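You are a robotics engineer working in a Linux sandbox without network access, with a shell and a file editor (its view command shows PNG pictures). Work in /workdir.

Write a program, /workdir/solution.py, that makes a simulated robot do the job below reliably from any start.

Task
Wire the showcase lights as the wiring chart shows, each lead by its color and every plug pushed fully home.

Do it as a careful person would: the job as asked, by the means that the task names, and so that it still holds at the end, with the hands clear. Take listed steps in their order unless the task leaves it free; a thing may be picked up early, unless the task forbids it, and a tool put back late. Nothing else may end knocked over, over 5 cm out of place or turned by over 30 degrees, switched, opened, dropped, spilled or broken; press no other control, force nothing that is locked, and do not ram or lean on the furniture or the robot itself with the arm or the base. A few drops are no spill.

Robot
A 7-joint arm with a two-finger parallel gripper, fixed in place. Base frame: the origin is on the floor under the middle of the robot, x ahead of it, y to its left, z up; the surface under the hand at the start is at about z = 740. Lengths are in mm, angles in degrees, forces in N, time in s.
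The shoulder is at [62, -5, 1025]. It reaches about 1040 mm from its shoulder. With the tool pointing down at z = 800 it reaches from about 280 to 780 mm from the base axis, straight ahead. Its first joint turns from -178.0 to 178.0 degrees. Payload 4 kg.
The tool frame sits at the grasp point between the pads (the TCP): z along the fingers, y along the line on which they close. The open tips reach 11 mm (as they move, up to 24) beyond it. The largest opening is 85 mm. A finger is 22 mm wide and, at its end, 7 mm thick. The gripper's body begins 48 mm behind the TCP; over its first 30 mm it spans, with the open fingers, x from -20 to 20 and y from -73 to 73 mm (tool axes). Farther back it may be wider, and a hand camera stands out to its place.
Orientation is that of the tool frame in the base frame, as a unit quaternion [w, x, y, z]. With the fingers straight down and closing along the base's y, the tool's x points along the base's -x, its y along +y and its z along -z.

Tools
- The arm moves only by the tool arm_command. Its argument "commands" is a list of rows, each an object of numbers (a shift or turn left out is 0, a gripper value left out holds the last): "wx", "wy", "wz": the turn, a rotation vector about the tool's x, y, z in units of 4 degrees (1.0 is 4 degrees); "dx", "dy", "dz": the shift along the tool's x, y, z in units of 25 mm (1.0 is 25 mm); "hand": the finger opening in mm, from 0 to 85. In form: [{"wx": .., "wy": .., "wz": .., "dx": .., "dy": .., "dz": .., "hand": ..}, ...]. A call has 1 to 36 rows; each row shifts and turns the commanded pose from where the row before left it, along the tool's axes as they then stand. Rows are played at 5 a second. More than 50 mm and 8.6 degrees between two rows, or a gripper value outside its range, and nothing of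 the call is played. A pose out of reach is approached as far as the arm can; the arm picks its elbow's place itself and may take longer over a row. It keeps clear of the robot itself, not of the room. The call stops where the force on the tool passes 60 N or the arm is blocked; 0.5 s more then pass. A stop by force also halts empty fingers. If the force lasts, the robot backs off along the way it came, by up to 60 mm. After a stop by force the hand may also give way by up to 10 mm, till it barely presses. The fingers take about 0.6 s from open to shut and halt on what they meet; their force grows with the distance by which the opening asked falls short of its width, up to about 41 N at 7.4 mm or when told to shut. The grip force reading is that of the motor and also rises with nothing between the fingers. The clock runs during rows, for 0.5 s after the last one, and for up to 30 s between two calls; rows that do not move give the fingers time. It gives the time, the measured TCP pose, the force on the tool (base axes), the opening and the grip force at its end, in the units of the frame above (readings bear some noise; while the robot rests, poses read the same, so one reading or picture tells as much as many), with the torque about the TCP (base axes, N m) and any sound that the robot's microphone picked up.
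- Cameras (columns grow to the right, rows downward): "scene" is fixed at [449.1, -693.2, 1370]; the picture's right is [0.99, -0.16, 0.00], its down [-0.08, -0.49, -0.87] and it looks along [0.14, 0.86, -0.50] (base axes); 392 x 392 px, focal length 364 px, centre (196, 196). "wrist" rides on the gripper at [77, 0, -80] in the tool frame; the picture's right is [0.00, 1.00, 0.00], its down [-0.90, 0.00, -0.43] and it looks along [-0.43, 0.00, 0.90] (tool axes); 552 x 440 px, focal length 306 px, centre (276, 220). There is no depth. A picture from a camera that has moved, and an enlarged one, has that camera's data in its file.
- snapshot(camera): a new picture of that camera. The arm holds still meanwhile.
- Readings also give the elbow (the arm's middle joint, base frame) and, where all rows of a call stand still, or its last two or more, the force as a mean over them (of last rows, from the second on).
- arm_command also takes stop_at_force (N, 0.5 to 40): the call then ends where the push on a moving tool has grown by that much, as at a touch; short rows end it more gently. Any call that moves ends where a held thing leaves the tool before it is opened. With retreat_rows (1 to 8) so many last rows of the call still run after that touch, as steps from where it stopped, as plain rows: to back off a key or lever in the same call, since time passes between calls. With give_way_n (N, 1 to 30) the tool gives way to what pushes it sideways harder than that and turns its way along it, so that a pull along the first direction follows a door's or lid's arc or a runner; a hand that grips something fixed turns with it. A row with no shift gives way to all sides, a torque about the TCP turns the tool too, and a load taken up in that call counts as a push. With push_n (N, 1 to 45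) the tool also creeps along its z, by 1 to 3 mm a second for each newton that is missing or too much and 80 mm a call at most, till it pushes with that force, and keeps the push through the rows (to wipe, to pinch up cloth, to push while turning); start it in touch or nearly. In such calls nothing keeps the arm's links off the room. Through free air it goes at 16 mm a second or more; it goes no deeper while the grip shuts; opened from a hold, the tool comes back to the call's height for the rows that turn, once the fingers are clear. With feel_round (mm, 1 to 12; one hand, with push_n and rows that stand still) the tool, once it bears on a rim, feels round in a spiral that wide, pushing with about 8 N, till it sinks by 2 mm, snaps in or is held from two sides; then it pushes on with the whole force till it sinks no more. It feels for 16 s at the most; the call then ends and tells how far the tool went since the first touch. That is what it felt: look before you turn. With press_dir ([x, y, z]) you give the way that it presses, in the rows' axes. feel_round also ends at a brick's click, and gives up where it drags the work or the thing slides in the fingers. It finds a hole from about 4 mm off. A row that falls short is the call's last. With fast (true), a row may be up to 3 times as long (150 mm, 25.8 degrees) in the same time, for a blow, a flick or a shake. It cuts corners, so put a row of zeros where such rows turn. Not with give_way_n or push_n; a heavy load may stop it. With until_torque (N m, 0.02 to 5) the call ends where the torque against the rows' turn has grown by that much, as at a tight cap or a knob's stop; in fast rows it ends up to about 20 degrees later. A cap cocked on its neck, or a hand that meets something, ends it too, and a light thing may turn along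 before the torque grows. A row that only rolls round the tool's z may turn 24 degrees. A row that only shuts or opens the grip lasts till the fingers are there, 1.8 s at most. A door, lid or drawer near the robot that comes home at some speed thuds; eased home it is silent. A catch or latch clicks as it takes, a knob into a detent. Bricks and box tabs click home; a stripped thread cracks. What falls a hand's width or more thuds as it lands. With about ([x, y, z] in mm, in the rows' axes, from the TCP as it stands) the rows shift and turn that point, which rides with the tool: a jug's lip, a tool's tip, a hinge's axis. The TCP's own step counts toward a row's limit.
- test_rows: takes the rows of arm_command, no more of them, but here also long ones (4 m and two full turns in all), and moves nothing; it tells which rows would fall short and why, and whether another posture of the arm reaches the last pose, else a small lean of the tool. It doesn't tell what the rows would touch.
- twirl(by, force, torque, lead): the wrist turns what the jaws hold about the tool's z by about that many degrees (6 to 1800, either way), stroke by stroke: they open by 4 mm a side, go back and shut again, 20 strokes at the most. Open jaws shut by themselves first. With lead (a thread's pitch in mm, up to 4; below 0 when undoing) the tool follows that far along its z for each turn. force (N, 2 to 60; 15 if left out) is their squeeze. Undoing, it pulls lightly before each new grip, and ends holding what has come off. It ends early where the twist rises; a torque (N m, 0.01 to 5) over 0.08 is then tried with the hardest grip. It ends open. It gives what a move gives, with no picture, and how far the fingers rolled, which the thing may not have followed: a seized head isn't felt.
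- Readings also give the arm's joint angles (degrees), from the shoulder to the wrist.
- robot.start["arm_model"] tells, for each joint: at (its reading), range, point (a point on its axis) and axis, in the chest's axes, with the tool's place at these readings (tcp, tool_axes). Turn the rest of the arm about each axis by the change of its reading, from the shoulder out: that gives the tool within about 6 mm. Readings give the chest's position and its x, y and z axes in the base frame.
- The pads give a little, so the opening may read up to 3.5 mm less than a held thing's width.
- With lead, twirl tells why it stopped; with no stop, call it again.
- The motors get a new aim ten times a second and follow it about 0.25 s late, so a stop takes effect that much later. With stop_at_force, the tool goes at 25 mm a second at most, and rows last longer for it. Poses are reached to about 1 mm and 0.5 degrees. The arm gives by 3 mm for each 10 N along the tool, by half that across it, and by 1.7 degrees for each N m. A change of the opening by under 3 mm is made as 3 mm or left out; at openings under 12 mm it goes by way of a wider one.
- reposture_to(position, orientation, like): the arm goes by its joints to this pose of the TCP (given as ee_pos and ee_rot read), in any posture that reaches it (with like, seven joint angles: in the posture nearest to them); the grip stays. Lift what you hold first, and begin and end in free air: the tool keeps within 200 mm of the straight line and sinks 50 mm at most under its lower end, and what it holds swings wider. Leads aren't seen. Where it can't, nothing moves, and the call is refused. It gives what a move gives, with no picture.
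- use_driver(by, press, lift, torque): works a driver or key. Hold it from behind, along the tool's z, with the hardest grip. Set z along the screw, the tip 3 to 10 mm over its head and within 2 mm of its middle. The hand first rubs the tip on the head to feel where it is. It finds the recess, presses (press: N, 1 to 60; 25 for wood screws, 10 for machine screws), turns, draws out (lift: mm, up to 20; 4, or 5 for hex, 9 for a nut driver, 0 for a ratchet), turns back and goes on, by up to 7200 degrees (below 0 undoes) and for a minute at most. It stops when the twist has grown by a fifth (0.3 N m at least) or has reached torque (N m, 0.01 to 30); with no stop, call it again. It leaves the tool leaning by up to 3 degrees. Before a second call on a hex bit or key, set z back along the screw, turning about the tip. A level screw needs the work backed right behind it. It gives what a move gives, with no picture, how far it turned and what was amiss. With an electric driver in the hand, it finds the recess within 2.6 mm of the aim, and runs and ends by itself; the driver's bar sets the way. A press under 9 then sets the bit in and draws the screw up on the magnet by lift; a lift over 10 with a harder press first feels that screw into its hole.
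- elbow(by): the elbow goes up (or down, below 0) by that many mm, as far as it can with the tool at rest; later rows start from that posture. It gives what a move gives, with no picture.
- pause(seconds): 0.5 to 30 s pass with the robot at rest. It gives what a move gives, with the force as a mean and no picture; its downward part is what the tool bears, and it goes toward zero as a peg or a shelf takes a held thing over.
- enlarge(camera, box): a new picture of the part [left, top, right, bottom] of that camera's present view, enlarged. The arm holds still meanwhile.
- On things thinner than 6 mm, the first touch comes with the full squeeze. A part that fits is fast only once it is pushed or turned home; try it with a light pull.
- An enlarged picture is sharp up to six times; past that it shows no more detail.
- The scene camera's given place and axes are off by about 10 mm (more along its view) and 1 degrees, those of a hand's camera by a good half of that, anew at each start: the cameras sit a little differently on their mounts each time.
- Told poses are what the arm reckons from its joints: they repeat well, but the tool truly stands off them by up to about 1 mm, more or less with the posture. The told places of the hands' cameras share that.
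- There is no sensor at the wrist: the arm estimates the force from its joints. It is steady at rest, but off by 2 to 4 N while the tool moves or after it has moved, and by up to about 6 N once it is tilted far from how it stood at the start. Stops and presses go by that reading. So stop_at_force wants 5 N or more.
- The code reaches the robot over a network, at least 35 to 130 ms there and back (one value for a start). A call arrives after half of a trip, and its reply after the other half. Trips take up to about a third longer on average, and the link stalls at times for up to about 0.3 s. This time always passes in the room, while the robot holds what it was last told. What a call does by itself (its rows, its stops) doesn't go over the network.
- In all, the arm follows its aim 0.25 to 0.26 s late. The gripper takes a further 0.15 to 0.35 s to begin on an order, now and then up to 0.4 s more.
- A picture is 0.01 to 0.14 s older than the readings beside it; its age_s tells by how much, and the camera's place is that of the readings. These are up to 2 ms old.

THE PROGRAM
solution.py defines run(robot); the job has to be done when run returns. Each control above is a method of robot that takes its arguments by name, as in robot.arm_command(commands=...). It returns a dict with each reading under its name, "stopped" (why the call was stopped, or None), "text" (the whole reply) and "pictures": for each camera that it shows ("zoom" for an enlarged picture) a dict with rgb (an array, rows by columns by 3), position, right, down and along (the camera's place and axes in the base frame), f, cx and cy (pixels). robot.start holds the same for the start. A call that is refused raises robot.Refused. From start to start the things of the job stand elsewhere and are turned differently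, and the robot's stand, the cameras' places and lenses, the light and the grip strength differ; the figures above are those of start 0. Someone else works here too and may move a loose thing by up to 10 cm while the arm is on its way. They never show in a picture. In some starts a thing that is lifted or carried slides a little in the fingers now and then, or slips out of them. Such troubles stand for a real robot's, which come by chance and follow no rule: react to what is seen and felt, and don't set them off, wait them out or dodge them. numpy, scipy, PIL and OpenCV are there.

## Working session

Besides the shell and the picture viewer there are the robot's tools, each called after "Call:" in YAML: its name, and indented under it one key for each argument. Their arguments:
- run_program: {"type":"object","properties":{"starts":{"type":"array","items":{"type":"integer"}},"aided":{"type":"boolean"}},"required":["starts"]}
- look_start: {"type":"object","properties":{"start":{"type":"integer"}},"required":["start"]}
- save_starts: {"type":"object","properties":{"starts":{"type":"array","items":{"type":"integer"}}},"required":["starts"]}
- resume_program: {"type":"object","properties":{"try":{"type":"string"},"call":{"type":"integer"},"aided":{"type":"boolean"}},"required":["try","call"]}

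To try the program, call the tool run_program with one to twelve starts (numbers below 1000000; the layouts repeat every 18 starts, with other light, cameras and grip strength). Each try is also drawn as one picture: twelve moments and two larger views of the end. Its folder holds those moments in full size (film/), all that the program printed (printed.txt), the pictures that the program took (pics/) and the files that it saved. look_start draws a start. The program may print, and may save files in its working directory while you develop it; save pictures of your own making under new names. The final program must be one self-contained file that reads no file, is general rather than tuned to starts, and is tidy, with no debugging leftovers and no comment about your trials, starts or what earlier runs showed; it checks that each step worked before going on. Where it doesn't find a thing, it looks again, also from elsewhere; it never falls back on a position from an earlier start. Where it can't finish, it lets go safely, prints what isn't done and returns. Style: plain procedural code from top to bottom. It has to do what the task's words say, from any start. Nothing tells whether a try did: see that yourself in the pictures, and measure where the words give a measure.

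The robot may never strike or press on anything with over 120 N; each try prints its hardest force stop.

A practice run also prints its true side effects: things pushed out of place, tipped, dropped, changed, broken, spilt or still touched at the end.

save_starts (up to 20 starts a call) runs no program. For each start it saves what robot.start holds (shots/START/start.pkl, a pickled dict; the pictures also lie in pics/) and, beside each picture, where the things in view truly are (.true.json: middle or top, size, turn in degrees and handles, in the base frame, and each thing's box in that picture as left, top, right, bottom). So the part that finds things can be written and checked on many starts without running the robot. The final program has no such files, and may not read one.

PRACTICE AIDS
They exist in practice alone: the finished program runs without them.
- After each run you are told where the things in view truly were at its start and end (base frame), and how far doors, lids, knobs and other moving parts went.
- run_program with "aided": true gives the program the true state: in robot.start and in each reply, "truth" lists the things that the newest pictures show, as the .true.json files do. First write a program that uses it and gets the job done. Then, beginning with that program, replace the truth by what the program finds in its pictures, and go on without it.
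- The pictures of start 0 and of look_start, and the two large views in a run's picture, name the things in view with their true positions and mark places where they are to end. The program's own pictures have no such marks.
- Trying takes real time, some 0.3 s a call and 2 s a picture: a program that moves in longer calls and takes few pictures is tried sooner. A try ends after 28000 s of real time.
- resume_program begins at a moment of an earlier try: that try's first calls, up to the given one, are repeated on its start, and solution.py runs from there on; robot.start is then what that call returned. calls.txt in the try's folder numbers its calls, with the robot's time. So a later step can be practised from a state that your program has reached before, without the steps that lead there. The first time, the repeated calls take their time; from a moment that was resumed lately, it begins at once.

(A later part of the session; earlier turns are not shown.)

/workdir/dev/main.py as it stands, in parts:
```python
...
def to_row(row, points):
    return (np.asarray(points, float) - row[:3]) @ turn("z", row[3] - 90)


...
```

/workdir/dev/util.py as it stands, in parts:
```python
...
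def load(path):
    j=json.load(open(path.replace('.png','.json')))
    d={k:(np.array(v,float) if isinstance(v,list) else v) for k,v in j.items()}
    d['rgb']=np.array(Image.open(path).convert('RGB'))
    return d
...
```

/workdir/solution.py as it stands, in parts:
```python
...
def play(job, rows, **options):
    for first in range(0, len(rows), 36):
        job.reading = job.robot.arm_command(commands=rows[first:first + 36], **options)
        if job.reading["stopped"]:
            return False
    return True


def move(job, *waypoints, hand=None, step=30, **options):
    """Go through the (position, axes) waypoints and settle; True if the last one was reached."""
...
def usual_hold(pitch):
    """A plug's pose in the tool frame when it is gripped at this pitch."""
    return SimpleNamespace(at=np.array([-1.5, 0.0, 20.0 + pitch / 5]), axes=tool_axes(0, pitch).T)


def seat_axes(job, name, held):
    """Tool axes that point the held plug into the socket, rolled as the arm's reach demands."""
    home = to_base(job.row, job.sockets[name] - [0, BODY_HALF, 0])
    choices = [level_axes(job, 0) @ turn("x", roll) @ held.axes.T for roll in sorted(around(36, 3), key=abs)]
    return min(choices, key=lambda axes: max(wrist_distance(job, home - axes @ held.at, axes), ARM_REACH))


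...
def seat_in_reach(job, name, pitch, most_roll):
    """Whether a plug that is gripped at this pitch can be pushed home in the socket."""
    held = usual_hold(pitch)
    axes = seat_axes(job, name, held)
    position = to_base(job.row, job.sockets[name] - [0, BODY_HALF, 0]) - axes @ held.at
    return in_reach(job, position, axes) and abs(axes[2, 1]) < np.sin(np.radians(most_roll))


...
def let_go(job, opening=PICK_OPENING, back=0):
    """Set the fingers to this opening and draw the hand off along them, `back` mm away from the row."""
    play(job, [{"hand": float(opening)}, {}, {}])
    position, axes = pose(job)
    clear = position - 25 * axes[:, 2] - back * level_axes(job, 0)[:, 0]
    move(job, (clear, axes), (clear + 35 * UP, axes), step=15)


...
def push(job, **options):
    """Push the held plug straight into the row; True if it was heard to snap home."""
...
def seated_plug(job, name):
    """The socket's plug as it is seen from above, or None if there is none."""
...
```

```bash
cd /workdir && cat dev/ed.py dev/clean.py dev/solution_dev.py dev/sm.py dev/calls.py dev/pic.py; python3 dev/clean.py; diff dev/final.py solution.py
```

```text
def rep(path, old, new, n=1):
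    s=open(path).read()
    assert s.count(old)>=1, ('missing', old[:60])
    assert n!=1 or s.count(old)==1, ('multiple', old[:60])
    open(path,'w').write(s.replace(old,new))
def cut(path, start, end, new):
    s=open(path).read(); a=s.index(start); b=s.index(end,a)
    open(path,'w').write(s[:a]+new+s[b:])
def build():
    open('/workdir/dev/main.py','w').write(''.join(open(f'/workdir/dev/p{k}.py').read() for k in (1,2,3)))
P1,P2,P3=[f'/workdir/dev/p{k}.py' for k in (1,2,3)]
"""dev/main.py -> dev/final.py without the debugging lines"""
import re
s=open('/workdir/dev/main.py').read()
def rep(a,b):
    global s
    assert s.count(a)==1,(s.count(a),a); s=s.replace(a,b)
for fn in ('dump','truth_near','vs_truth','true_hold','extra'):
    s,n=re.subn(r'^def %s\(.*?\n(?=\n*(?:def |# ---))\n*'%fn,'',s,flags=re.S|re.M); assert n==1,fn
s=''.join(l for l in s.splitlines(True) if not re.match(r"\s*(print\('|job\.dbg|dump\(job\)|held\.view =|free = \[fit|row0 =)",l))
rep('job.robot.Refused as e:','job.robot.Refused:')
rep('job.mount[:3], q = ','job.mount[:3] = ')
rep('job.mount[:3], _ = ','job.mount[:3] = ')
rep('    return shift, contrast.mean(1).max() / np.median(image[:200])\n','    return shift\n')
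rep('    s, job.row = polish_row(views, job.row, 66','    _, job.row = polish_row(views, job.row, 66')
rep('    s, job.row = polish_row(views, job.row, 6,','    _, job.row = polish_row(views, job.row, 6,')
rep('x[7:37] / job.socket_sd','x[7:37]')
rep('socket_sd=1.0, ','')
rep(", job.reading['clock'])",")")
s=re.sub(r'\n{4,}','\n\n\n',s)
open('/workdir/dev/final.py','w').write(s)
import sys
sys.path.insert(0,'/workdir/dev')
import wrap, main
def run(robot):
    wrap.run_logged(main,robot)
import sys,glob,re
for d in sorted(glob.glob(f'runs/{sys.argv[1]}*'),key=lambda d:int(d.split('start')[1].split('_')[0])):
    L=open(d+'/log.txt').read().split('\n'); print('#',d)
    for l in L:
        w=l.split()
        if len(w)<2: continue
        k=w[1]; show=True
        if k in('before','posture','straight','coarse','home','fit'): show=False
        elif k=='==': show='-v' in sys.argv
        elif k=='hover': show='covered True' in l or 'fits False' in l or ('-v' in sys.argv)
        elif k=='grip': show=not re.search(r'\] 1[23]\.\d ',l) or not l.endswith('None')
        elif k=='held': show='True' in l or abs(float(re.search(r'\] (-?[\d.]+) \d+ ',l).group(1)))>2.6
        elif k=='carried': show=abs(float(w[2]))>0.7 or float(w[4])<.35 
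        elif k=='pushed': show='snap' not in l or 'feel' in l
        elif k in('row','real','dev','All'): show=False
        elif k=='seated':
            m=re.search(r'\[\s*(-?[\d.]+).*?\] (\d+) ([\d.]+)',l[5:]); show=float(m.group(1))<-.3 or 'top 117' not in l
        elif k in('at','cord','dragged'): show=k=='dragged' and not l.endswith('None') or (k=='at' and not l.endswith('None')) or (k=='cord' and not 1<float(w[3])<8)
        if show: print(l[:int(200)])
import pickle,sys,numpy as np
sys.path.insert(0,'/workdir/dev')
from main import to_row,turn
from scipy.spatial.transform import Rotation
d=sys.argv[1]; a,b=int(sys.argv[2]),int(sys.argv[3])
calls=pickle.load(open(f'runs/{d}/calls.pkl','rb')); job=pickle.load(open(f'runs/{d}/job.pkl','rb'))
K=('clock','ee_pos','ee_rot','ft_force','moment','width','finger_force','joint angles','elbow','chest position','chest axes',"joints allow a turn about the tool's z of")
R=turn('z',job['row'][3]-90)
for i,(n,kw,r) in enumerate(calls,1):
    if a<=i<=b:
        o={k:v for k,v in kw.items() if k!='commands'}
        if 'ee_pos' in r:
            print(i,n,len(kw.get('commands',[])),o,'t',r['clock'],'p',to_row(job['row'],r['ee_pos']).round(1),'F',(np.array(r['ft_force'])@R).round(1),'w',r['width'],r['finger_force'],[l for l in r['text'].split('\n') if l.split(':')[0] not in K])
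        else: print(i,n,o,r['text'][:80].replace('\n',' '))
"""pic.py run:call ...  -> the picture taken at or after my call number"""
import sys,glob,pickle; sys.path.insert(0,'/workdir/dev')
from util import *
def pic_at(d,call):
    calls=pickle.load(open(f'/workdir/runs/{d}/calls.pkl','rb'))
    idx=[i for i,c in enumerate(calls,1) if c[0] in('snapshot','enlarge')]
    fs=[f for f in sorted(glob.glob(f'/workdir/runs/{d}/pics/*.png'),key=lambda f:int(f.split('/')[-1].split('_')[0])) if '/000_' not in f]
    k=next(k for k,i in enumerate(idx) if i>=call)
    w=[c[2]['width'] for c in calls[:idx[k]] if 'width' in c[2]]
    p=load(fs[k]); p['w']=w[-1] if w else 85; p['call']=idx[k]
    return p
if __name__=='__main__':
    ims=[]
    for a in sys.argv[1:]:
        d,cs=a.split(':')
        for c in cs.split(','):
            p=pic_at(d,int(c)); im=np.ascontiguousarray(p['rgb'][:360 if p['f']<400 else 440]); cv2.putText(im,f"{d} {p['call']}",(5,15),0,.5,(255,255,255),1); ims.append(im)
    sheet(ims,3,'/workdir/view/a.png')
46c46
< MOST_STANDING_OUT = 1.6
---
> MOST_STANDING_OUT = 1.2
537,538c537,544
< def measure_row(job, pictures):
<     """Fit the camera's mount and the sockets to these pictures; True if enough sockets were seen."""
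---
> def survey(job):
>     """Measure the camera's mount and the sockets from pictures along the row; True if they were seen."""
>     pictures = []
>     for point, heading, pitch in (([330, -190, 200], 0, 15), ([560, -130, 130], 0, 20), ([600, -95, 90], -15, 25),
>                                   ([400, -95, 90], 12, 25), ([300, -95, 90], -15, 20), ([150, -95, 90], 12, 20),
>                                   ([30, -85, 90], 0, 15), ([90, -150, 160], 0, 10)):
>         move(job, over_row(job, point, heading, pitch), hand=85)
>         pictures.append(photo(job))
550,563c556
<     return sum(counts.values()) >= 1.8 * len(pictures) and sum(count > 0 for count in counts.values()) >= 8
< 
< 
< def survey(job):
<     """Take pictures along the row in two passes, the second aimed by the first; True if the sockets were seen."""
<     pictures = []
<     for side in (1, -1):
<         for point, heading, pitch in (([330, -190, 200], 0, 15), ([560, -130, 130], 0, 20), ([600, -95, 90], -15, 25),
<                                       ([400, -95, 90], 12, 25), ([300, -95, 90], -15, 20), ([150, -95, 90], 12, 20),
<                                       ([30, -85, 90], 0, 15), ([90, -150, 160], 0, 10)):
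<             move(job, over_row(job, point, side * heading, pitch), hand=85)
<             pictures.append(photo(job))
<         found = measure_row(job, pictures)
<     return found
---
>     return sum(counts.values()) >= 15 and sum(count > 0 for count in counts.values()) >= 8
```

```bash
cd /workdir && ls runs/025_start1012; cut -c1-230 runs/025_start1012/log.txt | head -200
```

```text
calls.pkl
calls.txt
film
film.png
job.pkl
log.txt
pics
printed.txt
solution.py
[0] row 0.78 [441.71951325 432.16362521 772.3         45.        ]
[2] posture [22.8, 19.7, 5.1, 83.0, -1.7, 77.2, -152.7] 21.8
[3] straight [25.1, 13.3, 6.9, 123.6, -12.3, 8.5, -167.8]
[4] posture [40.2, 14.0, 25.1, 124.4, 137.5, -10.3, 41.6] 35.2
[5] home [46.9, 22.5, 41.0, 83.7, 165.4, -79.4, 39.2] 37.6
[21] coarse [441.7 432.2 772.3  45. ] [425.8 410.2 772.3  45. ] 0.51 [ 1.92  4.16 -0.75  0.    0.    0.  ] 0.4
[21] fit [426.37 411.33 771.74  45.07] [ 2.    3.84 -0.75 -0.13 -0.14 -0.3 ] [1, 4, 5, 4, 2, 3, 2, 2, 3, 2] [28.   28.    0.04  0.13] 54.1
[21] dev [0.2 0.2 0.2] dist 836.0
[37] coarse [426.4 411.3 771.7  45.1] [427.2 406.1 771.7  45.4] 0.51 [ 2.    3.84 -0.66 -0.13 -0.14 -0.3 ] 0.42
[37] fit [426.28 411.38 771.78  45.03] [ 2.08  3.92 -0.67 -0.09 -0.15 -0.27] [4, 6, 7, 7, 4, 7, 6, 5, 5, 4] [55.   55.    0.05  0.18] 75.6
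[37] dev [0.1 0.1 0.2] dist 835.0
[41] == red [([136.0, -39.0], -10, 0.99), ([199.0, -52.0], -10, 0.99)] 90.9
[43] hover red [135.6 -41.6 -25.8] -11 lean 0 0 share 0.89 covered False crowded False fits True ('err', [1.3, -0.9, -0.0], 0, 'tilt', 90, 'z', 746.0)
[46] grip [0.6, 0.7, 1.0] 13.2 29.9 [58.7, 54.1, 44.1, 92.1, 135.2, -53.1, 35.9] None
[47] held [-1.5  0.  19.9] 0.26 30 0.67 False ('true centre', [0.2, 0.2, 19.0], 'tilt', 90, 'dyaw', 0)
[49] carried 0.02 30 0.7 free [ 0.8 -0.9 -0.3] 12.8 ('true centre', [-0.3, -0.5, 19.5], 'tilt', 90, 'dyaw', 0)
[50] before 0 [ 0.4 -2.6  0.4] touch [ -0.1 -25.   19.8]
[51] pushed {} [ -0.4 -13.7  18.6] [ -1.6 -24.1   8. ] 114.7 ['mean force: [-13.34, -11.54, 5.4]', 'heard: snap']
[56] == red [([192.0, -51.0], -40, 0.98)] 123.4
[58] hover red [192.7 -52.4 -25.8] -46 lean 0 0 share 0.88 covered False crowded False fits True ('err', [1.4, -0.8, -0.0], 0, 'tilt', 90, 'z', 746.0)
[61] grip [0.3, 0.2, 0.7] 13.2 29.7 [55.8, 57.2, 51.5, 91.4, 128.8, -57.6, 10.7] None
[62] held [-0.9  0.  19.8] -0.23 31 0.66 False ('true centre', [0.5, -0.2, 18.9], 'tilt', 90, 'dyaw', 0)
[64] carried 0.05 27 0.61 free [ 1.2 -1.6 -2.6] 12.8 ('true centre', [0.7, 0.0, 19.4], 'tilt', 91, 'dyaw', 0)
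[65] before 0 [ 0.2 -1.6 -0.2] touch [110.  -24.3  19.6]
[66] pushed {} [109.4 -13.5  18.8] [ -2.2 -25.    6.6] 144.8 ['mean force: [-14.0, -11.66, 4.58]', 'heard: snap']
[71] park yellow for blue [296. -28.] -30 riding False gap 12 cost 31.0 (array([272., -28.]), -24)
[73] hover yellow [295.9 -29.7 -25.8] -32 lean 0 0 share 0.78 covered False crowded False fits True ('err', [1.4, -0.2, -0.0], 0, 'tilt', 90, 'z', 746.0)
[76] grip [0.5, 0.3, 0.8] 13.2 29.5 [41.7, 61.5, 48.7, 76.4, 132.6, -63.4, 26.0] None
[77] held [-2.1 -0.  19.5] 0.33 28 0.65 False ('true centre', [-1.2, 0.3, 18.9], 'tilt', 89, 'dyaw', 0)
[96] == blue [([247.0, -118.0], -10, 0.99), ([312.0, -129.0], -10, 0.76)] 196.9
[98] hover blue [ 309.1 -137.1  -25.8] 164 lean 0 0 share 0.38 covered True crowded False fits True ('err', [6.1, 1.2, -0.0], 174, 'tilt', 90, 'z', 746.0)
[100] drag blue 723 [ 320. -110.  -29.] 160 [ 434. -119.  -29.] -71
[102] at cord [ 0.4  0.5 12.9] [-0.5, 0.2, 1.5] stopped in row 4: the force on the tool changed by as much as was asked; the commanded pose now lies on the row's line, as far along as the tool got
[106] == blue [([247.0, -119.0], -10, 0.98), ([311.0, -129.0], -10, 0.99)] 212.4
[108] hover blue [ 311.  -129.3  -25.8] -11 lean 0 0 share 0.87 covered False crowded True fits True ('err', [0.5, -0.5, -0.0], -1, 'tilt', 90, 'z', 746.0)
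[111] grip [1.4, -0.9, 1.2] 13.2 29.6 [37.1, 52.2, 43.4, 95.4, 135.9, -50.8, 58.6] None
[112] held [-3.2  0.  22.3] 1.33 20 0.45 False ('true centre', [-1.8, 0.1, 21.5], 'tilt', 90, 'dyaw', 0)
[114] carried 0.2 21 0.49 free [ 0.5 -0.4 -0.2] 12.8 ('true centre', [-1.9, 0.1, 21.8], 'tilt', 90, 'dyaw', 0)
[115] before 0 [ 0.4 -1.8  0.3] touch [314.  -26.8  22.4]
[116] pushed {} [313.5 -16.2  21.8] [ -7.2 -22.9   6.9] 232.9 ['mean force: [-16.59, -8.79, 5.21]', 'heard: snap']
[121] == blue [([220.0, -83.0], 30, 0.97)] 240.5
[123] hover blue [220.  -83.2 -25.8] 28 lean 0 0 share 0.82 covered False crowded False fits True ('err', [0.8, 0.2, -0.0], 0, 'tilt', 90, 'z', 746.0)
[126] grip [0.0, 0.5, 0.7] 12.8 29.6 [43.4, 49.7, 34.2, 95.2, 143.9, -46.8, 79.6] None
[127] held [-2.5  0.  20.1] 0.67 20 0.49 False ('true centre', [-0.6, 0.3, 19.3], 'tilt', 90, 'dyaw', 0)
[129] carried 0.12 19 0.48 free [-0.8  1.2  1.4] 12.8 ('true centre', [-1.1, -0.8, 19.2], 'tilt', 91, 'dyaw', 0)
[130] before 0 [ 0.5 -1.7  0. ] touch [210.  -26.   20.1]
[131] pushed {} [209.4 -15.1  19. ] [ -2.8 -22.6   5.6] 259.5 ['mean force: [-14.48, -10.71, 4.15]', 'heard: snap']
[138] == black [([62.0, -66.0], 0, 0.99)] 270.9
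[140] hover black [ 62.2 -67.1 -25.8] -1 lean 0 0 share 0.71 covered False crowded False fits True ('err', [-0.2, -0.7, -0.0], -1, 'tilt', 90, 'z', 746.0)
[143] grip [-0.8, -0.2, 1.3] 13.2 29.9 [66.8, 50.2, 41.2, 99.8, 136.6, -47.3, 39.2] None
[144] held [-3.3 -0.  19.1] 1.35 18 0.46 False ('true centre', [-3.4, -0.6, 18.1], 'tilt', 90, 'dyaw', 0)
[146] carried 0.03 18 0.47 free [-0.9  0.8 -1.5] 12.8 ('true centre', [-3.5, 0.1, 18.6], 'tilt', 91, 'dyaw', 0)
[147] before 0 [ 0.1 -2.  -0. ] touch [160.  -31.2  19. ]
[148] pushed {} [159.4 -15.2  17.9] [ -3.5 -23.7   5.7] 293.3 ['mean force: [-13.4, -9.34, 4.01]', 'heard: snap']
[153] park green for yellow [ 548. -137.] 40 riding False gap 15 cost 49.0 (array([ 572., -149.]), 34)
[155] hover green [ 547.4 -137.9  -25.8] 37 lean 0 0 share 0.78 covered False crowded False fits True ('err', [0.7, 0.1, -0.0], 0, 'tilt', 90, 'z', 746.0)
[158] grip [0.1, 1.1, 0.8] 12.8 29.9 [5.9, 65.6, 33.0, 53.7, 147.8, -67.8, 104.1] None
[159] held [-1.9  0.  19.8] 1.43 29 0.69 False ('true centre', [0.4, -0.1, 18.7], 'tilt', 90, 'dyaw', 0)
[168] == yellow [([272.0, -26.0], -30, 0.87), ([348.0, -62.0], -40, 0.94)] 329.6
[170] hover yellow [348.8 -62.2 -25.8] -41 lean 0 0 share 0.72 covered False crowded False fits True ('err', [0.8, -0.2, -0.0], 1, 'tilt', 90, 'z', 746.0)
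[173] grip [0.9, -0.2, 0.4] 13.2 29.9 [35.3, 61.1, 47.6, 76.8, 133.3, -62.6, 22.6] None
[174] held [-2.   0.  18.8] 0.87 27 0.64 False ('true centre', [0.0, -0.1, 17.8], 'tilt', 90, 'dyaw', 0)
[176] carried -0.11 24 0.57 free [-0.5  0.8  2.5] 12.8 ('true centre', [-0.4, -0.3, 18.7], 'tilt', 90, 'dyaw', 0)
[177] before 0 [-0.5 -2.1 -0.3] touch [550.1 -25.4  18.3]
[178] pushed {} [549.9 -14.   17. ] [-12.2 -23.3   6.1] 356.4 ['mean force: [-19.53, -5.9, 4.45]', 'heard: snap']
[183] == yellow [([306.0, -80.0], 30, 0.89)] 365.5
[185] hover yellow [306.  -81.6 -25.8] 27 lean 0 0 share 0.72 covered False crowded True fits True ('err', [0.1, 0.1, -3.0], 0, 'tilt', 80, 'z', 749.0)
[188] grip [2.8, -0.6, 2.9] 13.6 29.9 [33.4, 52.6, 33.8, 86.3, 145.5, -51.6, 83.5] None
[189] held [-4.3  0.  24.1] 3.67 25 0.54 False ('true centre', [-1.9, -0.0, 23.3], 'tilt', 89, 'dyaw', 0)
[191] carried 0.39 26 0.6 free [ 0.3 -0.  -0.2] 13.2 ('true centre', [-2.7, -0.0, 22.7], 'tilt', 89, 'dyaw', 0)
[192] before 0 [-0.6 -2.1 -0.1] touch [358.  -27.8  24.2]
[193] pushed {} [357.8 -16.5  23.6] [ -6.4 -23.    6.6] 386.0 ['mean force: [-15.41, -9.03, 4.93]', 'heard: snap']
[198] == green [([572.0, -148.0], 30, 0.97), ([599.0, -99.0], 40, 0.97)] 394.1
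[200] hover green [598.7 -99.  -25.8] 37 lean 12 -6 share 0.8 covered False crowded False fits True ('err', [1.0, -0.7, -0.0], 0, 'tilt', 90, 'z', 746.0)
[203] grip [0.6, -0.3, 0.8] 13.2 29.4 [-4.0, 70.8, 29.5, 39.9, 137.2, -72.0, 109.4] None
[204] held [-2.9  0.  24.4] 1.05 27 0.56 False ('true centre', [-1.5, 0.6, 23.4], 'tilt', 90, 'dyaw', -1)
[206] carried 0.09 26 0.53 free [ 1.7 -1.4 -0.8] 13.2 ('true centre', [-1.5, 0.6, 23.9], 'tilt', 90, 'dyaw', -4)
[207] before 0 [-0.3 -1.6 -0.1] touch [651.7 -31.3  21.8]
[208] pushed {} [651.9 -19.9  21.1] [-12.3 -24.2   7.6] 414.9 ['mean force: [-19.06, -6.07, 6.15]', 'heard: snap']
[213] == green [([561.0, -140.0], 60, 0.98)] 422.5
[215] hover green [ 559.5 -140.2  -25.8] 60 lean 0 0 share 0.82 covered False crowded False fits True ('err', [0.4, -0.2, -0.0], 0, 'tilt', 90, 'z', 746.0)
[218] grip [0.4, 1.5, 1.1] 13.2 29.7 [4.9, 67.3, 35.1, 50.4, 145.7, -70.0, 128.6] None
[219] held [-3.8  0.  20.4] 1.95 21 0.52 False ('true centre', [-1.1, 0.7, 18.5], 'tilt', 90, 'dyaw', -1)
[221] carried -0.03 21 0.52 free [ 0.5 -0.4 -0.1] 13.2 ('true centre', [-0.8, -0.6, 18.6], 'tilt', 91, 'dyaw', 0)
[222] before 0 [-0.3 -2.  -0.2] touch [446.  -27.3  20.6]
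[223] pushed {} [445.8 -15.3  18.3] [ -9.1 -24.8   5.7] 447.3 ['mean force: [-17.35, -7.89, 3.76]', 'heard: snap']
[228] seated power supply OUT [ 0.51 -0.07  0.   -0.22  0.   -0.12] 26 0.28 top 117 ('err', [0.3, 0.1, 0.7], 0, 'tilt', 90, 'z', 771.0)
[230] seated dimmer IN [-0.25  0.23  0.   -0.44  0.    0.16] 24 0.26 top 117 ('err', [0.5, -1.0, 0.6], 0, 'tilt', 91, 'z', 771.0)
[232] seated dimmer SENSOR [ 0.69  0.19  0.   -0.13 -0.    0.37] 66 0.72 top 117 ('err', [0.6, -0.9, 0.6], 0, 'tilt', 90, 'z', 771.0)
[234] seated dimmer OUT [ 0.53  0.18  0.   -0.34  0.    0.1 ] 58 0.63 top 117 ('err', [0.4, -0.7, 0.7], 0, 'tilt', 90, 'z', 771.0)
[236] seated splitter IN [-0.91  0.2   0.   -0.48 -0.    0.38] 51 0.55 top 117 ('err', [1.1, -0.7, 2.8], 0, 'tilt', 94, 'z', 769.0)
[238] seated splitter A [ 1.1   0.07  0.    0.46 -0.    0.41] 29 0.32 top 117 ('err', [0.5, -0.2, -0.2], 0, 'tilt', 88, 'z', 772.0)
[240] seated splitter C [ 1.3   0.09  0.   -0.62 -0.    0.11] 55 0.59 top 117 ('err', [0.5, -0.5, 0.9], -1, 'tilt', 90, 'z', 771.0)
[242] seated shelf light IN [ 1.18  0.35  0.   10.2   0.    5.33] 50 0.59 top 117 ('err', [0.7, -0.5, 0.9], 0, 'tilt', 91, 'z', 771.0)
[244] seated puck light IN [ 0.78 -0.27  0.   -2.83 -0.    1.92] 63 0.75 top 117 ('err', [0.7, -0.9, 0.9], 0, 'tilt', 91, 'z', 771.0)
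[244] amiss []
[246] All leads are plugged in. 474.8
[246] real time 388
```

```bash
cd /workdir && python3 - <<'E'
import pickle,sys,numpy as np
sys.path.insert(0,'dev')
from main import to_row
calls=pickle.load(open('runs/025_start1012/calls.pkl','rb')); job=pickle.load(open('runs/025_start1012/job.pkl','rb'))
first=True
for i,(n,kw,r) in enumerate(calls,1):
    t=r.get('truth')
    if not t: continue
    items=t if isinstance(t,list) else [x for v in t.values() for x in (v if isinstance(v,list) else [v])]
    if first: print(type(t), items[:3]); first=False
    break
E
grep -n "def truth_near" -A32 dev/main.py; python3 dev/pic.py 025_start1012:120,184,189,196,236,238
```

```text
<class 'list'> [{'name': 'red lead', 'centre': [427.0, 204.0, 744.0], 'corners': [[391.0, 153.0, 742.0], [509.0, 220.0, 746.0], [473.0, 274.0, 746.0], [367.0, 188.0, 742.0]], 'top_z': 747.0}, {'name': 'red plug', 'centre': [491.0, 286.0, 746.0], 'size': [13.0, 13.0, 48.0], 'yaw': -56.0, 'tilt': 90, 'foot_top_z': [740.0, 753.0]}, {'name': 'red plug', 'centre': [527.0, 233.0, 746.0], 'size': [13.0, 13.0, 48.0], 'yaw': -56.0, 'tilt': 90, 'foot_top_z': [740.0, 753.0]}]
599:def truth_near(job, color, at):
600-    ts = [t for t in (job.robot.truth or []) if t['name'] == color + ' plug']
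601-    if not ts:
602-        return None
603-    t = min(ts, key=lambda t: np.linalg.norm(np.array(t['centre']) - at))
604-    return t
605-
606-
607-def vs_truth(job, color, at, axes):
608-    t = truth_near(job, color, at)
609-    if t is None:
610-        return 'no truth'
611-    mid = at + axes[:, 0] * (PIN[color] - 10) / 2
612-    return 'err', ((mid - t['centre']) @ axes).round(1).tolist(), round((np.degrees(np.arctan2(axes[1, 0], axes[0, 0])) - t['yaw'] - 90 + 180) % 360 - 180), 'tilt', t['tilt'], 'z', t['centre'][2]
613-
614-
615-# ---------------------------------------------------------------- room round a plug
616-
617-def level_axes(job, heading):
618-    return turn("z", job.row[3] + heading)
619-
620-
621-def clutter(view, colors, at, axes, xs, ys, z=0.0):
622-    """Area (mm2) that these colors cover of a patch given in 1 mm steps along the axes."""
623-    pixels = project(view, at + lattice(xs, ys, [z]) @ axes.T)[None]
624-    return int(np.any([sample(view.maps[color], pixels) > 0.5 for color in colors], axis=0).sum())
625-
626-
627-def others(color):
628-    return [other for other in WIRING if other != color]
629-
630-
631-def covered(view, color, plug):
```

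View /workdir/view/a.png

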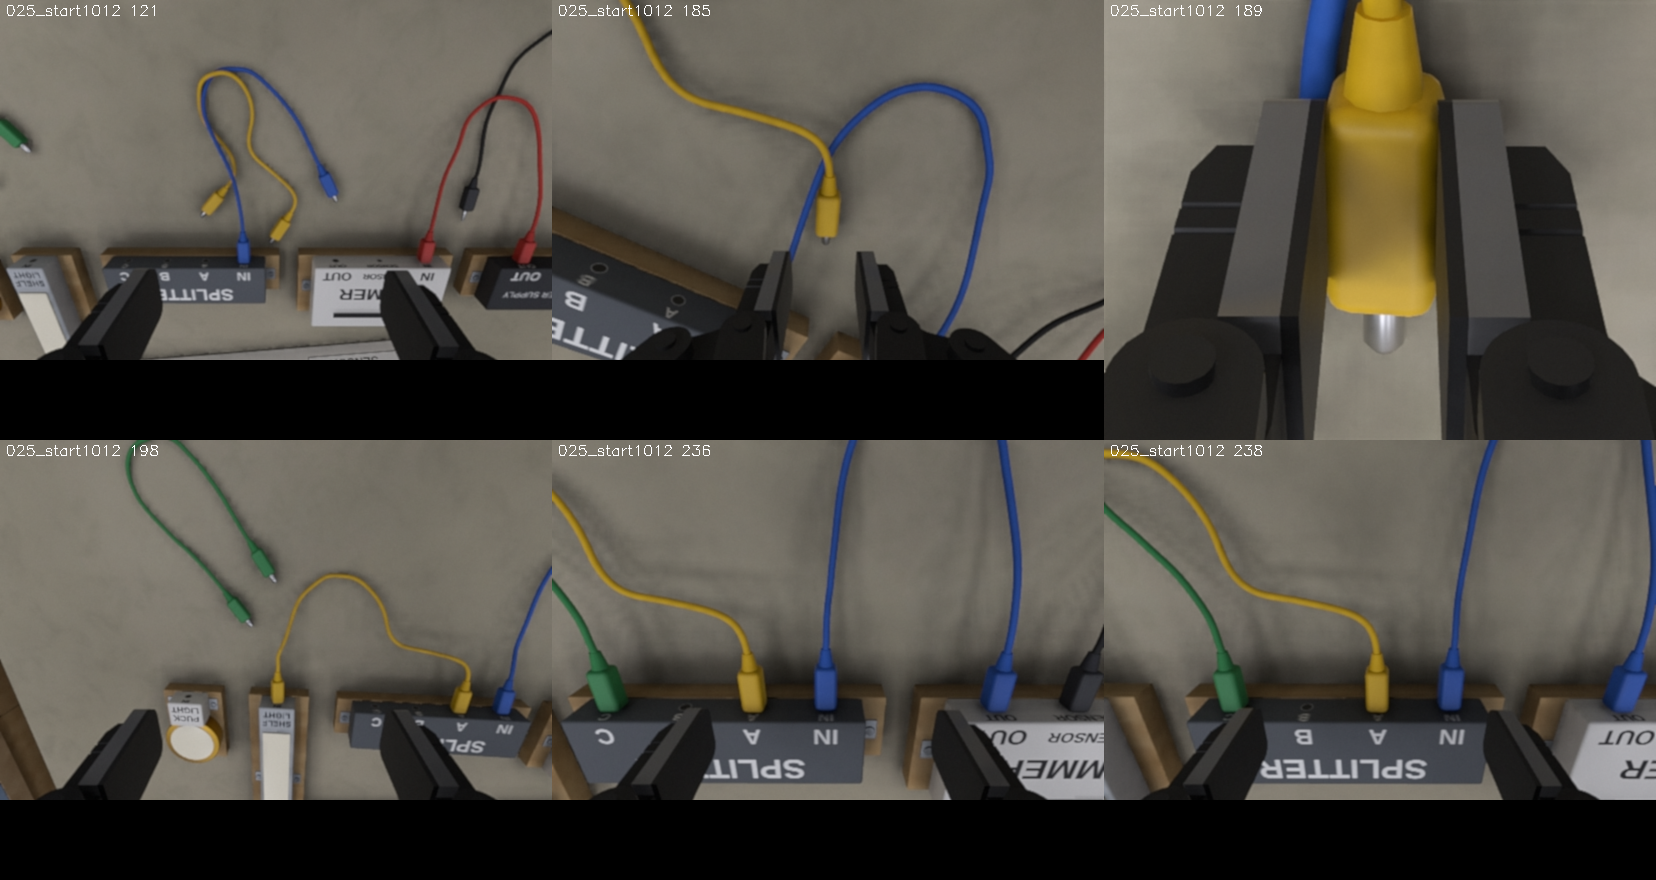

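```bash
cd /workdir && python3 - <<'E'
import pickle,sys,numpy as np
sys.path.insert(0,'dev')
from main import to_row
calls=pickle.load(open('runs/025_start1012/calls.pkl','rb')); job=pickle.load(open('runs/025_start1012/job.pkl','rb'))
last=None
for i,(n,kw,r) in enumerate(calls,1):
    t=r.get('truth')
    if not t or i<110: continue
    for x in t:
        if x['name']=='blue plug':
            p=to_row(job['row'],x['centre'])
            if abs(p[0]-314)<6:
                cur=(tuple(x['centre']),x['tilt'],x['yaw'])
                if cur!=last: print(i,n,p.round(1),cur)
                last=cur
E
python3 dev/calls.py 025_start1012 184 197
```

```text
110 arm_command [ 310.4 -130.   -25.8] ((554.0, 100.0, 746.0), 90, -55.0)
111 arm_command [ 311.1 -129.3  -24.8] ((555.0, 100.0, 747.0), 90, -56.0)
113 arm_command [ 3.126e+02 -3.450e+01  2.000e-01] ((623.0, 166.0, 772.0), 90, -45.0)
115 arm_command [ 3.147e+02 -2.680e+01  2.000e-01] ((630.0, 170.0, 772.0), 90, -45.0)
116 arm_command [ 3.14e+02 -1.47e+01  2.00e-01] ((638.0, 179.0, 772.0), 88, -45.0)
117 arm_command [314.  -14.7  -0.8] ((638.0, 179.0, 771.0), 90, -44.0)
118 arm_command [314.  -14.7  -0.8] ((638.0, 179.0, 771.0), 90, -45.0)
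186 arm_command [314.  -14.7  -0.8] ((638.0, 179.0, 771.0), 91, -45.0)
187 arm_command [313.3 -15.5  -3.8] ((637.0, 179.0, 768.0), 98, -45.0)
190 arm_command [313.3 -15.5  -2.8] ((637.0, 179.0, 769.0), 94, -45.0)
184 arm_command 8 {} t 368.7 p [306.1 -79.4  53.3] F [-0.3  0.4  1.2] w 26.8 0.0 ['mean force: [0.4, 0.39, 0.37]']
185 snapshot {'camera': 'wrist'} taken
186 arm_command 5 {} t 371.1 p [307.4 -83.3  19. ] F [ 0.4 -0.1  0.7] w 26.8 0.1 ['mean force: [0.19, -0.01, 0.19]']
187 arm_command 5 {'stop_at_force': 8} t 372.9 p [306.6 -82.   -1.7] F [0.8 2.1 2.7] w 26.8 1.5 ['mean force: [1.85, 0.83, 2.79]']
188 arm_command 3 {} t 374.5 p [307.  -82.3  -1.5] F [2.4 1.6 2.9] w 13.6 29.9 ['mean force: [2.45, -0.09, 2.78]']
189 enlarge {'camera': 'wrist', 'box': [196, 223, 346, 343]} 3.67 times; it has an f, cx and cy of its own
190 arm_command 12 {'stop_at_force': 10} t 381.5 p [357.3 -37.8  21.9] F [-0.6  0.1  1. ] w 13.2 29.9 ['mean force: [-0.17, 0.55, 1.01]']
191 enlarge {'camera': 'wrist', 'box': [196, 230, 346, 350]} 3.67 times; it has an f, cx and cy of its own
192 arm_command 4 {} t 383.0 p [357.4 -29.9  24.1] F [ 0.8 -1.5  0.6] w 13.2 29.5 ['mean force: [-0.48, -1.38, 0.89]']
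193 arm_command 12 {'push_n': 24, 'press_dir': [-0.999998292565734, -5.2828522494404266e-05, 0.0018471802196877718]} t 386.0 p [357.8 -16.5  23.6] F [ -6.4 -23.    6.6] w 13.2 29.2 ['mean force: [-15.41, -9.03, 4.93]', 'heard: snap']
194 arm_command 6 {'push_n': 1, 'press_dir': [-0.999998292565734, -5.2828522494404266e-05, 0.0018471802196877718]} t 387.7 p [357.6 -17.2  23.1] F [-1.3 -0.3 -2.2] w 13.2 29.8 ['mean force: [-4.27, -2.33, -0.13]']
195 arm_command 3 {} t 389.3 p [358.5 -16.8  24.3] F [0.6 1.4 0.7] w 26.0 0.2 ['mean force: [0.71, 0.73, -0.51]']
196 arm_command 7 {} t 391.3 p [358.1 -21.   84.5] F [-0.1  0.1  0.3] w 26.0 0.1 ['mean force: [-0.15, 0.06, 0.5]']
197 arm_command 11 {} t 394.1 p [ 538.8 -120.8  210.2] F [ 1.4 -0.3 -0.6] w 85.2 0.0 ['mean force: [0.48, -1.01, 0.27]']
```

```bash
cd /workdir && cat dev/solution_resume.py dev/resume_case.py dev/wrap.py dev/solution_stress.py; tail -5 runs/025_start1012/calls.txt; grep -n "def wire_one" -A130 dev/p3.py | cut -c1-200
```

```text
import sys,pickle
sys.path.insert(0,'/workdir/dev')
import wrap, main as m
from types import SimpleNamespace
exec(open('/workdir/dev/resume_case.py').read())
def go(robot):
    job=SimpleNamespace(**pickle.load(open(f'/workdir/runs/{RUN}/job.pkl','rb')))
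    job.robot=robot; job.tried=[]; job.last_seen={}
    job.plugged={n:c for c in m.WIRING for n in m.WIRING[c] if n in PLUGGED or c in PLUGGED}
    job.reading=robot.arm_command(commands=[{}]); m.dump(job)
    body(job)
def run(robot):
    m.run=go
    wrap.run_logged(m,robot)
RUN='017_start202'; PLUGGED=['red','blue','yellow','green']
def body(job):
    for name, plug in m.check_seats(job).items():
        m.push_again(job, name, plug)
    m.print(m.wire_all(job))
import sys,pickle,builtins,traceback,time
import numpy as np
sys.path.insert(0,'/workdir/dev')
np.set_printoptions(suppress=True,linewidth=200)
class Rec:
    def __init__(s,robot):
        s._r=robot; s.start=robot.start; s.Refused=robot.Refused; s.calls=[]; s.truth=robot.start.get('truth')
    def __getattr__(s,name):
        f=getattr(s._r,name)
        def g(**kw):
            r=f(**kw)
            if 'truth' in r: s.truth=r['truth']
            k={a:b for a,b in r.items() if a!='pictures'}
            k['pictures']={n:{a:b for a,b in p.items() if a!='rgb'} for n,p in r.get('pictures',{}).items()}
            s.calls.append((name,kw,k))
            return r
        return g
def run_logged(mod,robot):
    rec=Rec(robot)
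    f=open('log.txt','a')
    def p(*a,**k):
        builtins.print(f'[{len(rec.calls)}]',*a,file=f); f.flush()
    mod.print=p
    t=time.time()
    try: mod.run(rec)
    except Exception:
        p(traceback.format_exc()); print('CRASH',traceback.format_exc()[-600:])
    p('real time',round(time.time()-t))
    pickle.dump(rec.calls,open('calls.pkl','wb'))
import sys
sys.path.insert(0,'/workdir/dev')
import wrap, main
import numpy as np
def run(robot):
    m=main
    rng=np.random.default_rng(int(abs(robot.start['ee_pos'][0]*10+robot.start['ee_pos'][1]*777)))
    real=m.carry; left=[6]
    def carry(job,held,color,name):
        r=rng.random()
        if left[0]>0 and r<0.3:
            left[0]-=1
            touch,axes=m.touch_pose(job,held,color,name); inward=m.level_axes(job,0)[:,0]; p,a=held.taken_at
            path=[(p+48*m.UP,a),(touch-45*inward+25*m.UP,axes),(touch-12*inward+12*m.UP,axes)]
            k=rng.integers(1,4); m.move(job,*path[:k],step=20,stop_at_force=10)
            m.play(job,[{'hand':22.},{},{},{'hand':0.},{},{}]); m.print('INJECT drop',k,job.reading['width'])
            return False
        if left[0]>0 and r<0.5:
            left[0]-=1
            dz,dp=rng.choice([-4,-2.5,2.5,4]),rng.choice([-8,0,8]); m.print('INJECT slide',dz,dp)
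            held.at=held.at+[0,0,dz]; held.axes=held.axes@m.turn('y',dp)
        return real(job,held,color,name)
    m.carry=carry
    wrap.run_logged(main,robot)
242 469.3 s snapshot
243 471.1 s arm_command
244 471.1 s snapshot
245 474.8 s arm_command
246 474.8 s snapshot
455:def wire_one(job, color, other_end):
456-    """One try at seating the lead's next plug; True if it was seated."""
457-    free = free_sockets(job, color)
458-    plugs = sorted(search(job, color, len(free)), key=lambda plug: to_row(job.row, plug.at)[0])
459-    print('==', color, [(to_row(job.row, p.at)[:2].round().tolist(), round(heading_of(job, p.axes)), round(float(p.score), 2)) for p in plugs], job.reading['clock'])
460-    if not plugs:
461-        return False
462-    places, goals = [to_row(job.row, plug.at)[0] for plug in plugs], [SOCKETS[name][0] for name in free]
463-    job.last_seen[color] = np.mean(places)
464-    # The left plug goes to the left socket. The one that need not pass the other goes first.
465-    left_first = abs(goals[0] - places[0]) + 500 * (goals[0] > places[-1] - 30) \
466-        <= abs(goals[-1] - places[-1]) + 500 * (goals[-1] < places[0] + 30)
467-    plug, name = (plugs[0], free[0]) if left_first != other_end else (plugs[-1], free[-1])
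468-    held = pick_up(job, color, plug, name)
469-    if held is None:
470-        return False
471-    if not carry(job, held, color, name):
472-        snagged = holding(job)
473-        lay_down(job, *held.taken_at)
474-        if snagged:
475-            drag(job, color, plug)
476-        return False
477-    if not plug_in(job, held, color, name):
478-        lay_down(job, *resting_pose(job, held, name))
479-        return False
480-    job.plugged[name] = color
481-    let_go(job, back=4)
482-    return True
483-
484-
485-def wire_lead(job, color):
486-    """Clear other leads' plugs out of this lead's way, then seat its plugs."""
487-    job.next_lead, job.course, job.swept = color, seated_course(job, color), []
488-    tried = []
489-    while any(free_sockets(job, other) for other in others(color)) and len(tried) < 4:
490-        if not clear_way(job, tried):
491-            break
492-    failures = 0
493-    while failures < 4 and free_sockets(job, color):
494-        failures = 0 if wire_one(job, color, other_end=failures == 2) else failures + 1
495-
496-
497-# ---------------------------------------------------------------- checking
498-
499-def seated_plug(job, name):
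500-    """The socket's plug as it is seen from above, or None if there is none."""
501-    color, view = job.plugged[name], overview(job, SOCKETS[name][0], -35, 75)
502-    home = SimpleNamespace(at=to_base(job.row, job.sockets[name] - [0, BODY_HALF, 0]), axes=level_axes(job, 0))
503-    plug = fit_plug([view], color, home, [5, 1, 0.01, 8, 0.01, 2], (6.0, 3.0, 1.5, 1.0), front=10)
504-    top = clutter(view, [color], home.at, home.axes, np.arange(-13, 0), around(4, 1), 6.5)
505-    print('seated', name, plug.shift.round(2), plug.fitting, round(plug.share, 2), 'top', top, vs_truth(job, color, home.at, home.axes))
506-    return plug if top > 50 else None
507-
508-
509-def push_again(job, name, plug):
510-    """Grip a plug that stands out of its socket and push it home; if it doesn't snap, take it out again."""
511-    pitch = next((pitch for pitch in range(0, 24, 4) if seat_in_reach(job, name, pitch, 22)), 24)
512-    held = usual_hold(pitch)
513-    axes = seat_axes(job, name, held)
514-    position = plug.at - axes @ (held.at - [3, 0, 0])
515-    if move(job, (position - 50 * axes[:, 2], axes), (position - 25 * axes[:, 2], axes), hand=PICK_OPENING) \
516-            and move(job, (position, axes), step=8, stop_at_force=8):
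517-        play(job, [{"hand": 0.0}, {}, {}])
518-        if holding(job) and not push(job):
519-            move(job, (position - 30 * level_axes(job, 0)[:, 0], axes), step=4)
520-            print('pulled out', job.reading['width'], job.reading['ft_force'], extra(job.reading))
521-            del job.plugged[name]
522-            lay_down(job, *grip_pose(job, to_base(job.row, [SOCKETS[name][0], -75, LYING_W]), 0, pitch, 0, 3))
523-            return
524-    let_go(job, back=4)
525-
526-
527-def check_seats(job):
528-    """Look at each plugged socket and strike off the empty ones; returns the plugs that stand out."""
529-    plugs = {name: seated_plug(job, name) for name in SOCKETS if name in job.plugged}
530-    job.plugged = {name: color for name, color in job.plugged.items() if plugs[name] is not None}
531-    return {name: plugs[name] for name in job.plugged if plugs[name].shift[0] < -MOST_STANDING_OUT}
532-
533-
534-def wire_all(job):
535-    """Wire lead after lead, in further rounds for what is left; returns the sockets that are still amiss."""
536-    standing_out = {}
537-    for _ in range(5):
538-        for name, plug in standing_out.items():
539-            push_again(job, name, plug)
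540-        for color in WIRING:
541-            if free_sockets(job, color):
542-                wire_lead(job, color)
543-        standing_out = check_seats(job)
544-        amiss = list(standing_out) + [name for color in WIRING for name in free_sockets(job, color)]
545-        print('amiss', amiss)
546-        if not amiss:
547-            break
548-    overview(job, 330)
549-    return amiss
550-
551-
552-def run(robot):
553-    start = robot.start
554-    joints = start["arm_model"]["point"]
555-    # plugged: socket -> color; last_seen: color -> u of its plugs; tried: where a plug was slid or a cord pulled
556-    job = SimpleNamespace(robot=robot, reading=start, socket_sd=1.0, plugged={}, last_seen={}, tried=[],
557-                          shoulder=np.array(start["chest position"]) + [joints[0][0], joints[0][1], joints[1][2]])
558-    if not find_sockets(job):
559-        print("Not done: the sockets were not found, so no lead is plugged in.")
560-        return
561-    try:
562-        amiss = wire_all(job)
563-    except robot.Refused as refusal:
564-        let_go(job)
565-        print("The robot refused a call:", refusal)
566-        amiss = [name for color in WIRING for name in free_sockets(job, color)]
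567-    print("Not done: no plug is fully home in " + ", ".join(amiss) if amiss else "All leads are plugged in.", job.reading['clock'])
```

```bash
cd /workdir && grep -n "def measure_row" -B2 -A42 dev/main.py | cut -c1-200; grep -ln "def measure_row" dev/p?.py; grep -n "MOST_STANDING_OUT" dev/p?.py
```

```text
540-
541-
542:def measure_row(job, pictures):
543-    """Fit the camera's mount and the sockets to these pictures; True if enough sockets were seen."""
544-    width = job.reading["width"]
545-    job.mount[:3], q = fit_mount_shift(pictures, width, job.mount)
546-    hidden = behind_fingers(pictures[0], job.mount, width, margin=3)
547-    views = [add_row_features(view_of(picture, job.mount), hidden) for picture in pictures]
548-    row0 = job.row
549-    s, job.row = polish_row(views, job.row, 66, 6, 4, 1)
550-    s, job.row = polish_row(views, job.row, 6, 2, 1, 0.33)
551-    print('coarse', row0.round(1), job.row.round(1), round(s, 2), job.mount.round(2), round(q, 2))
552-    for window in (9, 4, 3):
553-        counts = fit_sockets(job, pictures, window)
554-        job.mount[:3], _ = fit_mount_shift(pictures, width, job.mount)
555-    with_maps(job, pictures[0], width)
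556-    print('fit', job.row.round(2), job.mount.round(2), list(counts.values()), np.round(job.dbg, 2), job.reading['clock'])
557-    print('dev', abs(np.array(list(job.sockets.values())) - [[s[0], 0, 0] for s in SOCKETS.values()]).max(0).round(1), 'dist', np.linalg.norm((to_base(job.row, list(job.sockets.values())) - job.sh
558-    job.wrist_view = view_of(in_tool(pictures[0]), job.mount)
559-    dump(job)
560-    return sum(counts.values()) >= 1.8 * len(pictures) and sum(count > 0 for count in counts.values()) >= 8
561-
562-
563-def survey(job):
564-    """Take pictures along the row in two passes, the second aimed by the first; True if the sockets were seen."""
565-    pictures = []
566-    for side in (1, -1):
567-        for point, heading, pitch in (([330, -190, 200], 0, 15), ([560, -130, 130], 0, 20), ([600, -95, 90], -15, 25),
568-                                      ([400, -95, 90], 12, 25), ([300, -95, 90], -15, 20), ([150, -95, 90], 12, 20),
569-                                      ([30, -85, 90], 0, 15), ([90, -150, 160], 0, 10)):
570-            move(job, over_row(job, point, side * heading, pitch), hand=85)
571-            pictures.append(photo(job))
572-        found = measure_row(job, pictures)
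573-    return found
574-
575-
576-def find_sockets(job):
577-    """Find the row in the scene picture, else by looking round with the hand, and survey it."""
578-    view = add_row_features(view_of(job.robot.start["pictures"]["scene"]))
579-    for azimuth in (0, -35, 0, 35, 70, 35, 0):
580-        job.mount = np.zeros(6)
581-        job.sockets = {name: np.array([socket[0], 0.0, 0.0]) for name, socket in SOCKETS.items()}
582-        score, job.row = search_row(view)
583-        print('row', round(score, 2), job.row)
584-        if score > 0.5:
dev/p2.py
dev/p1.py:46:MOST_STANDING_OUT = 1.6
dev/p3.py:531:    return {name: plugs[name] for name in job.plugged if plugs[name].shift[0] < -MOST_STANDING_OUT}
```

```bash
cd /workdir && cat > dev/resume_case.py <<'E'
RUN='025_start1012'; PLUGGED=['red','blue','yellow','green','black']
import numpy as np
def repush(job,name,plug):
    pitch = next((pitch for pitch in range(0, 24, 4) if m.seat_in_reach(job, name, pitch, 22)), 24)
    held = m.usual_hold(pitch)
    axes = m.seat_axes(job, name, held)
    position = plug.at - axes @ (held.at - [3, 0, 0])
    m.move(job, (position - 50 * axes[:, 2], axes), (position - 25 * axes[:, 2], axes), hand=m.PICK_OPENING)
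    m.move(job, (position, axes), step=8, stop_at_force=8)
    m.play(job, [{"hand": 0.0}, {}, {}])
    m.print('push', m.push(job))
    m.let_go(job, back=4)
def body(job):
    for name in ('splitter IN','splitter A','dimmer IN'):
        plug=m.seated_plug(job,name)
        for k in range(2):
            repush(job,name,plug)
            plug=m.seated_plug(job,name)
E
cp dev/solution_resume.py solution.py
```

```text
(no output)
```

Call:
resume_program:
  try: "025_start1012"
  call: 246
  aided: true

```text
start 1012: the program ran to its end; ended at 573 s after 61 calls; force stops 0; side effects: none; picture: runs/026_start1012/film.png
truly, at the start (base frame, mm): red lead middle [427.0, 204.0, 744.0]; red plug middle [491.0, 286.0, 746.0], turned -56.0 degrees; red plug middle [527.0, 233.0, 746.0], turned -56.0 degrees; blue lead middle [454.0, 69.0, 744.0]; blue plug middle [517.0, 152.0, 746.0], turned -55.0 degrees; blue plug middle [553.0, 100.0, 747.0], turned -55.0 degrees; yellow lead middle [563.0, 87.0, 743.0]; yellow plug middle [613.0, 181.0, 746.0], turned -77.0 degrees; yellow plug middle [627.0, 119.0, 746.0], turned -77.0 degrees; green lead middle [733.0, -176.0, 744.0]; green plug middle [716.0, -74.0, 746.0], turned -8.0 degrees; green plug middle [779.0, -83.0, 746.0], turned -8.0 degrees; sensor lead middle [291.0, 290.0, 743.0]; black plug middle [424.0, 322.0, 746.0], turned -45.0 degrees
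truly, at the end (base frame, mm): red lead middle [388.0, 292.0, 757.0]; red plug middle [416.0, 401.0, 771.0], turned -45.0 degrees; red plug middle [493.0, 324.0, 771.0], turned -45.0 degrees; blue lead middle [534.0, 147.0, 755.0]; blue plug middle [564.0, 253.0, 771.0], turned -45.0 degrees; blue plug middle [637.0, 179.0, 770.0], turned -45.0 degrees; yellow lead middle [696.0, 16.0, 756.0]; yellow plug middle [669.0, 148.0, 770.0], turned -45.0 degrees; yellow plug middle [808.0, 9.0, 771.0], turned -45.0 degrees; green lead middle [750.0, -48.0, 758.0]; green plug middle [731.0, 86.0, 771.0], turned -44.0 degrees; green plug middle [882.0, -65.0, 771.0], turned -45.0 degrees; sensor lead middle [359.0, 283.0, 750.0]; black plug middle [530.0, 290.0, 771.0], turned -45.0 degrees; wiring chart middle [820.0, 398.0, 873.0], turned -39.0 degrees
```

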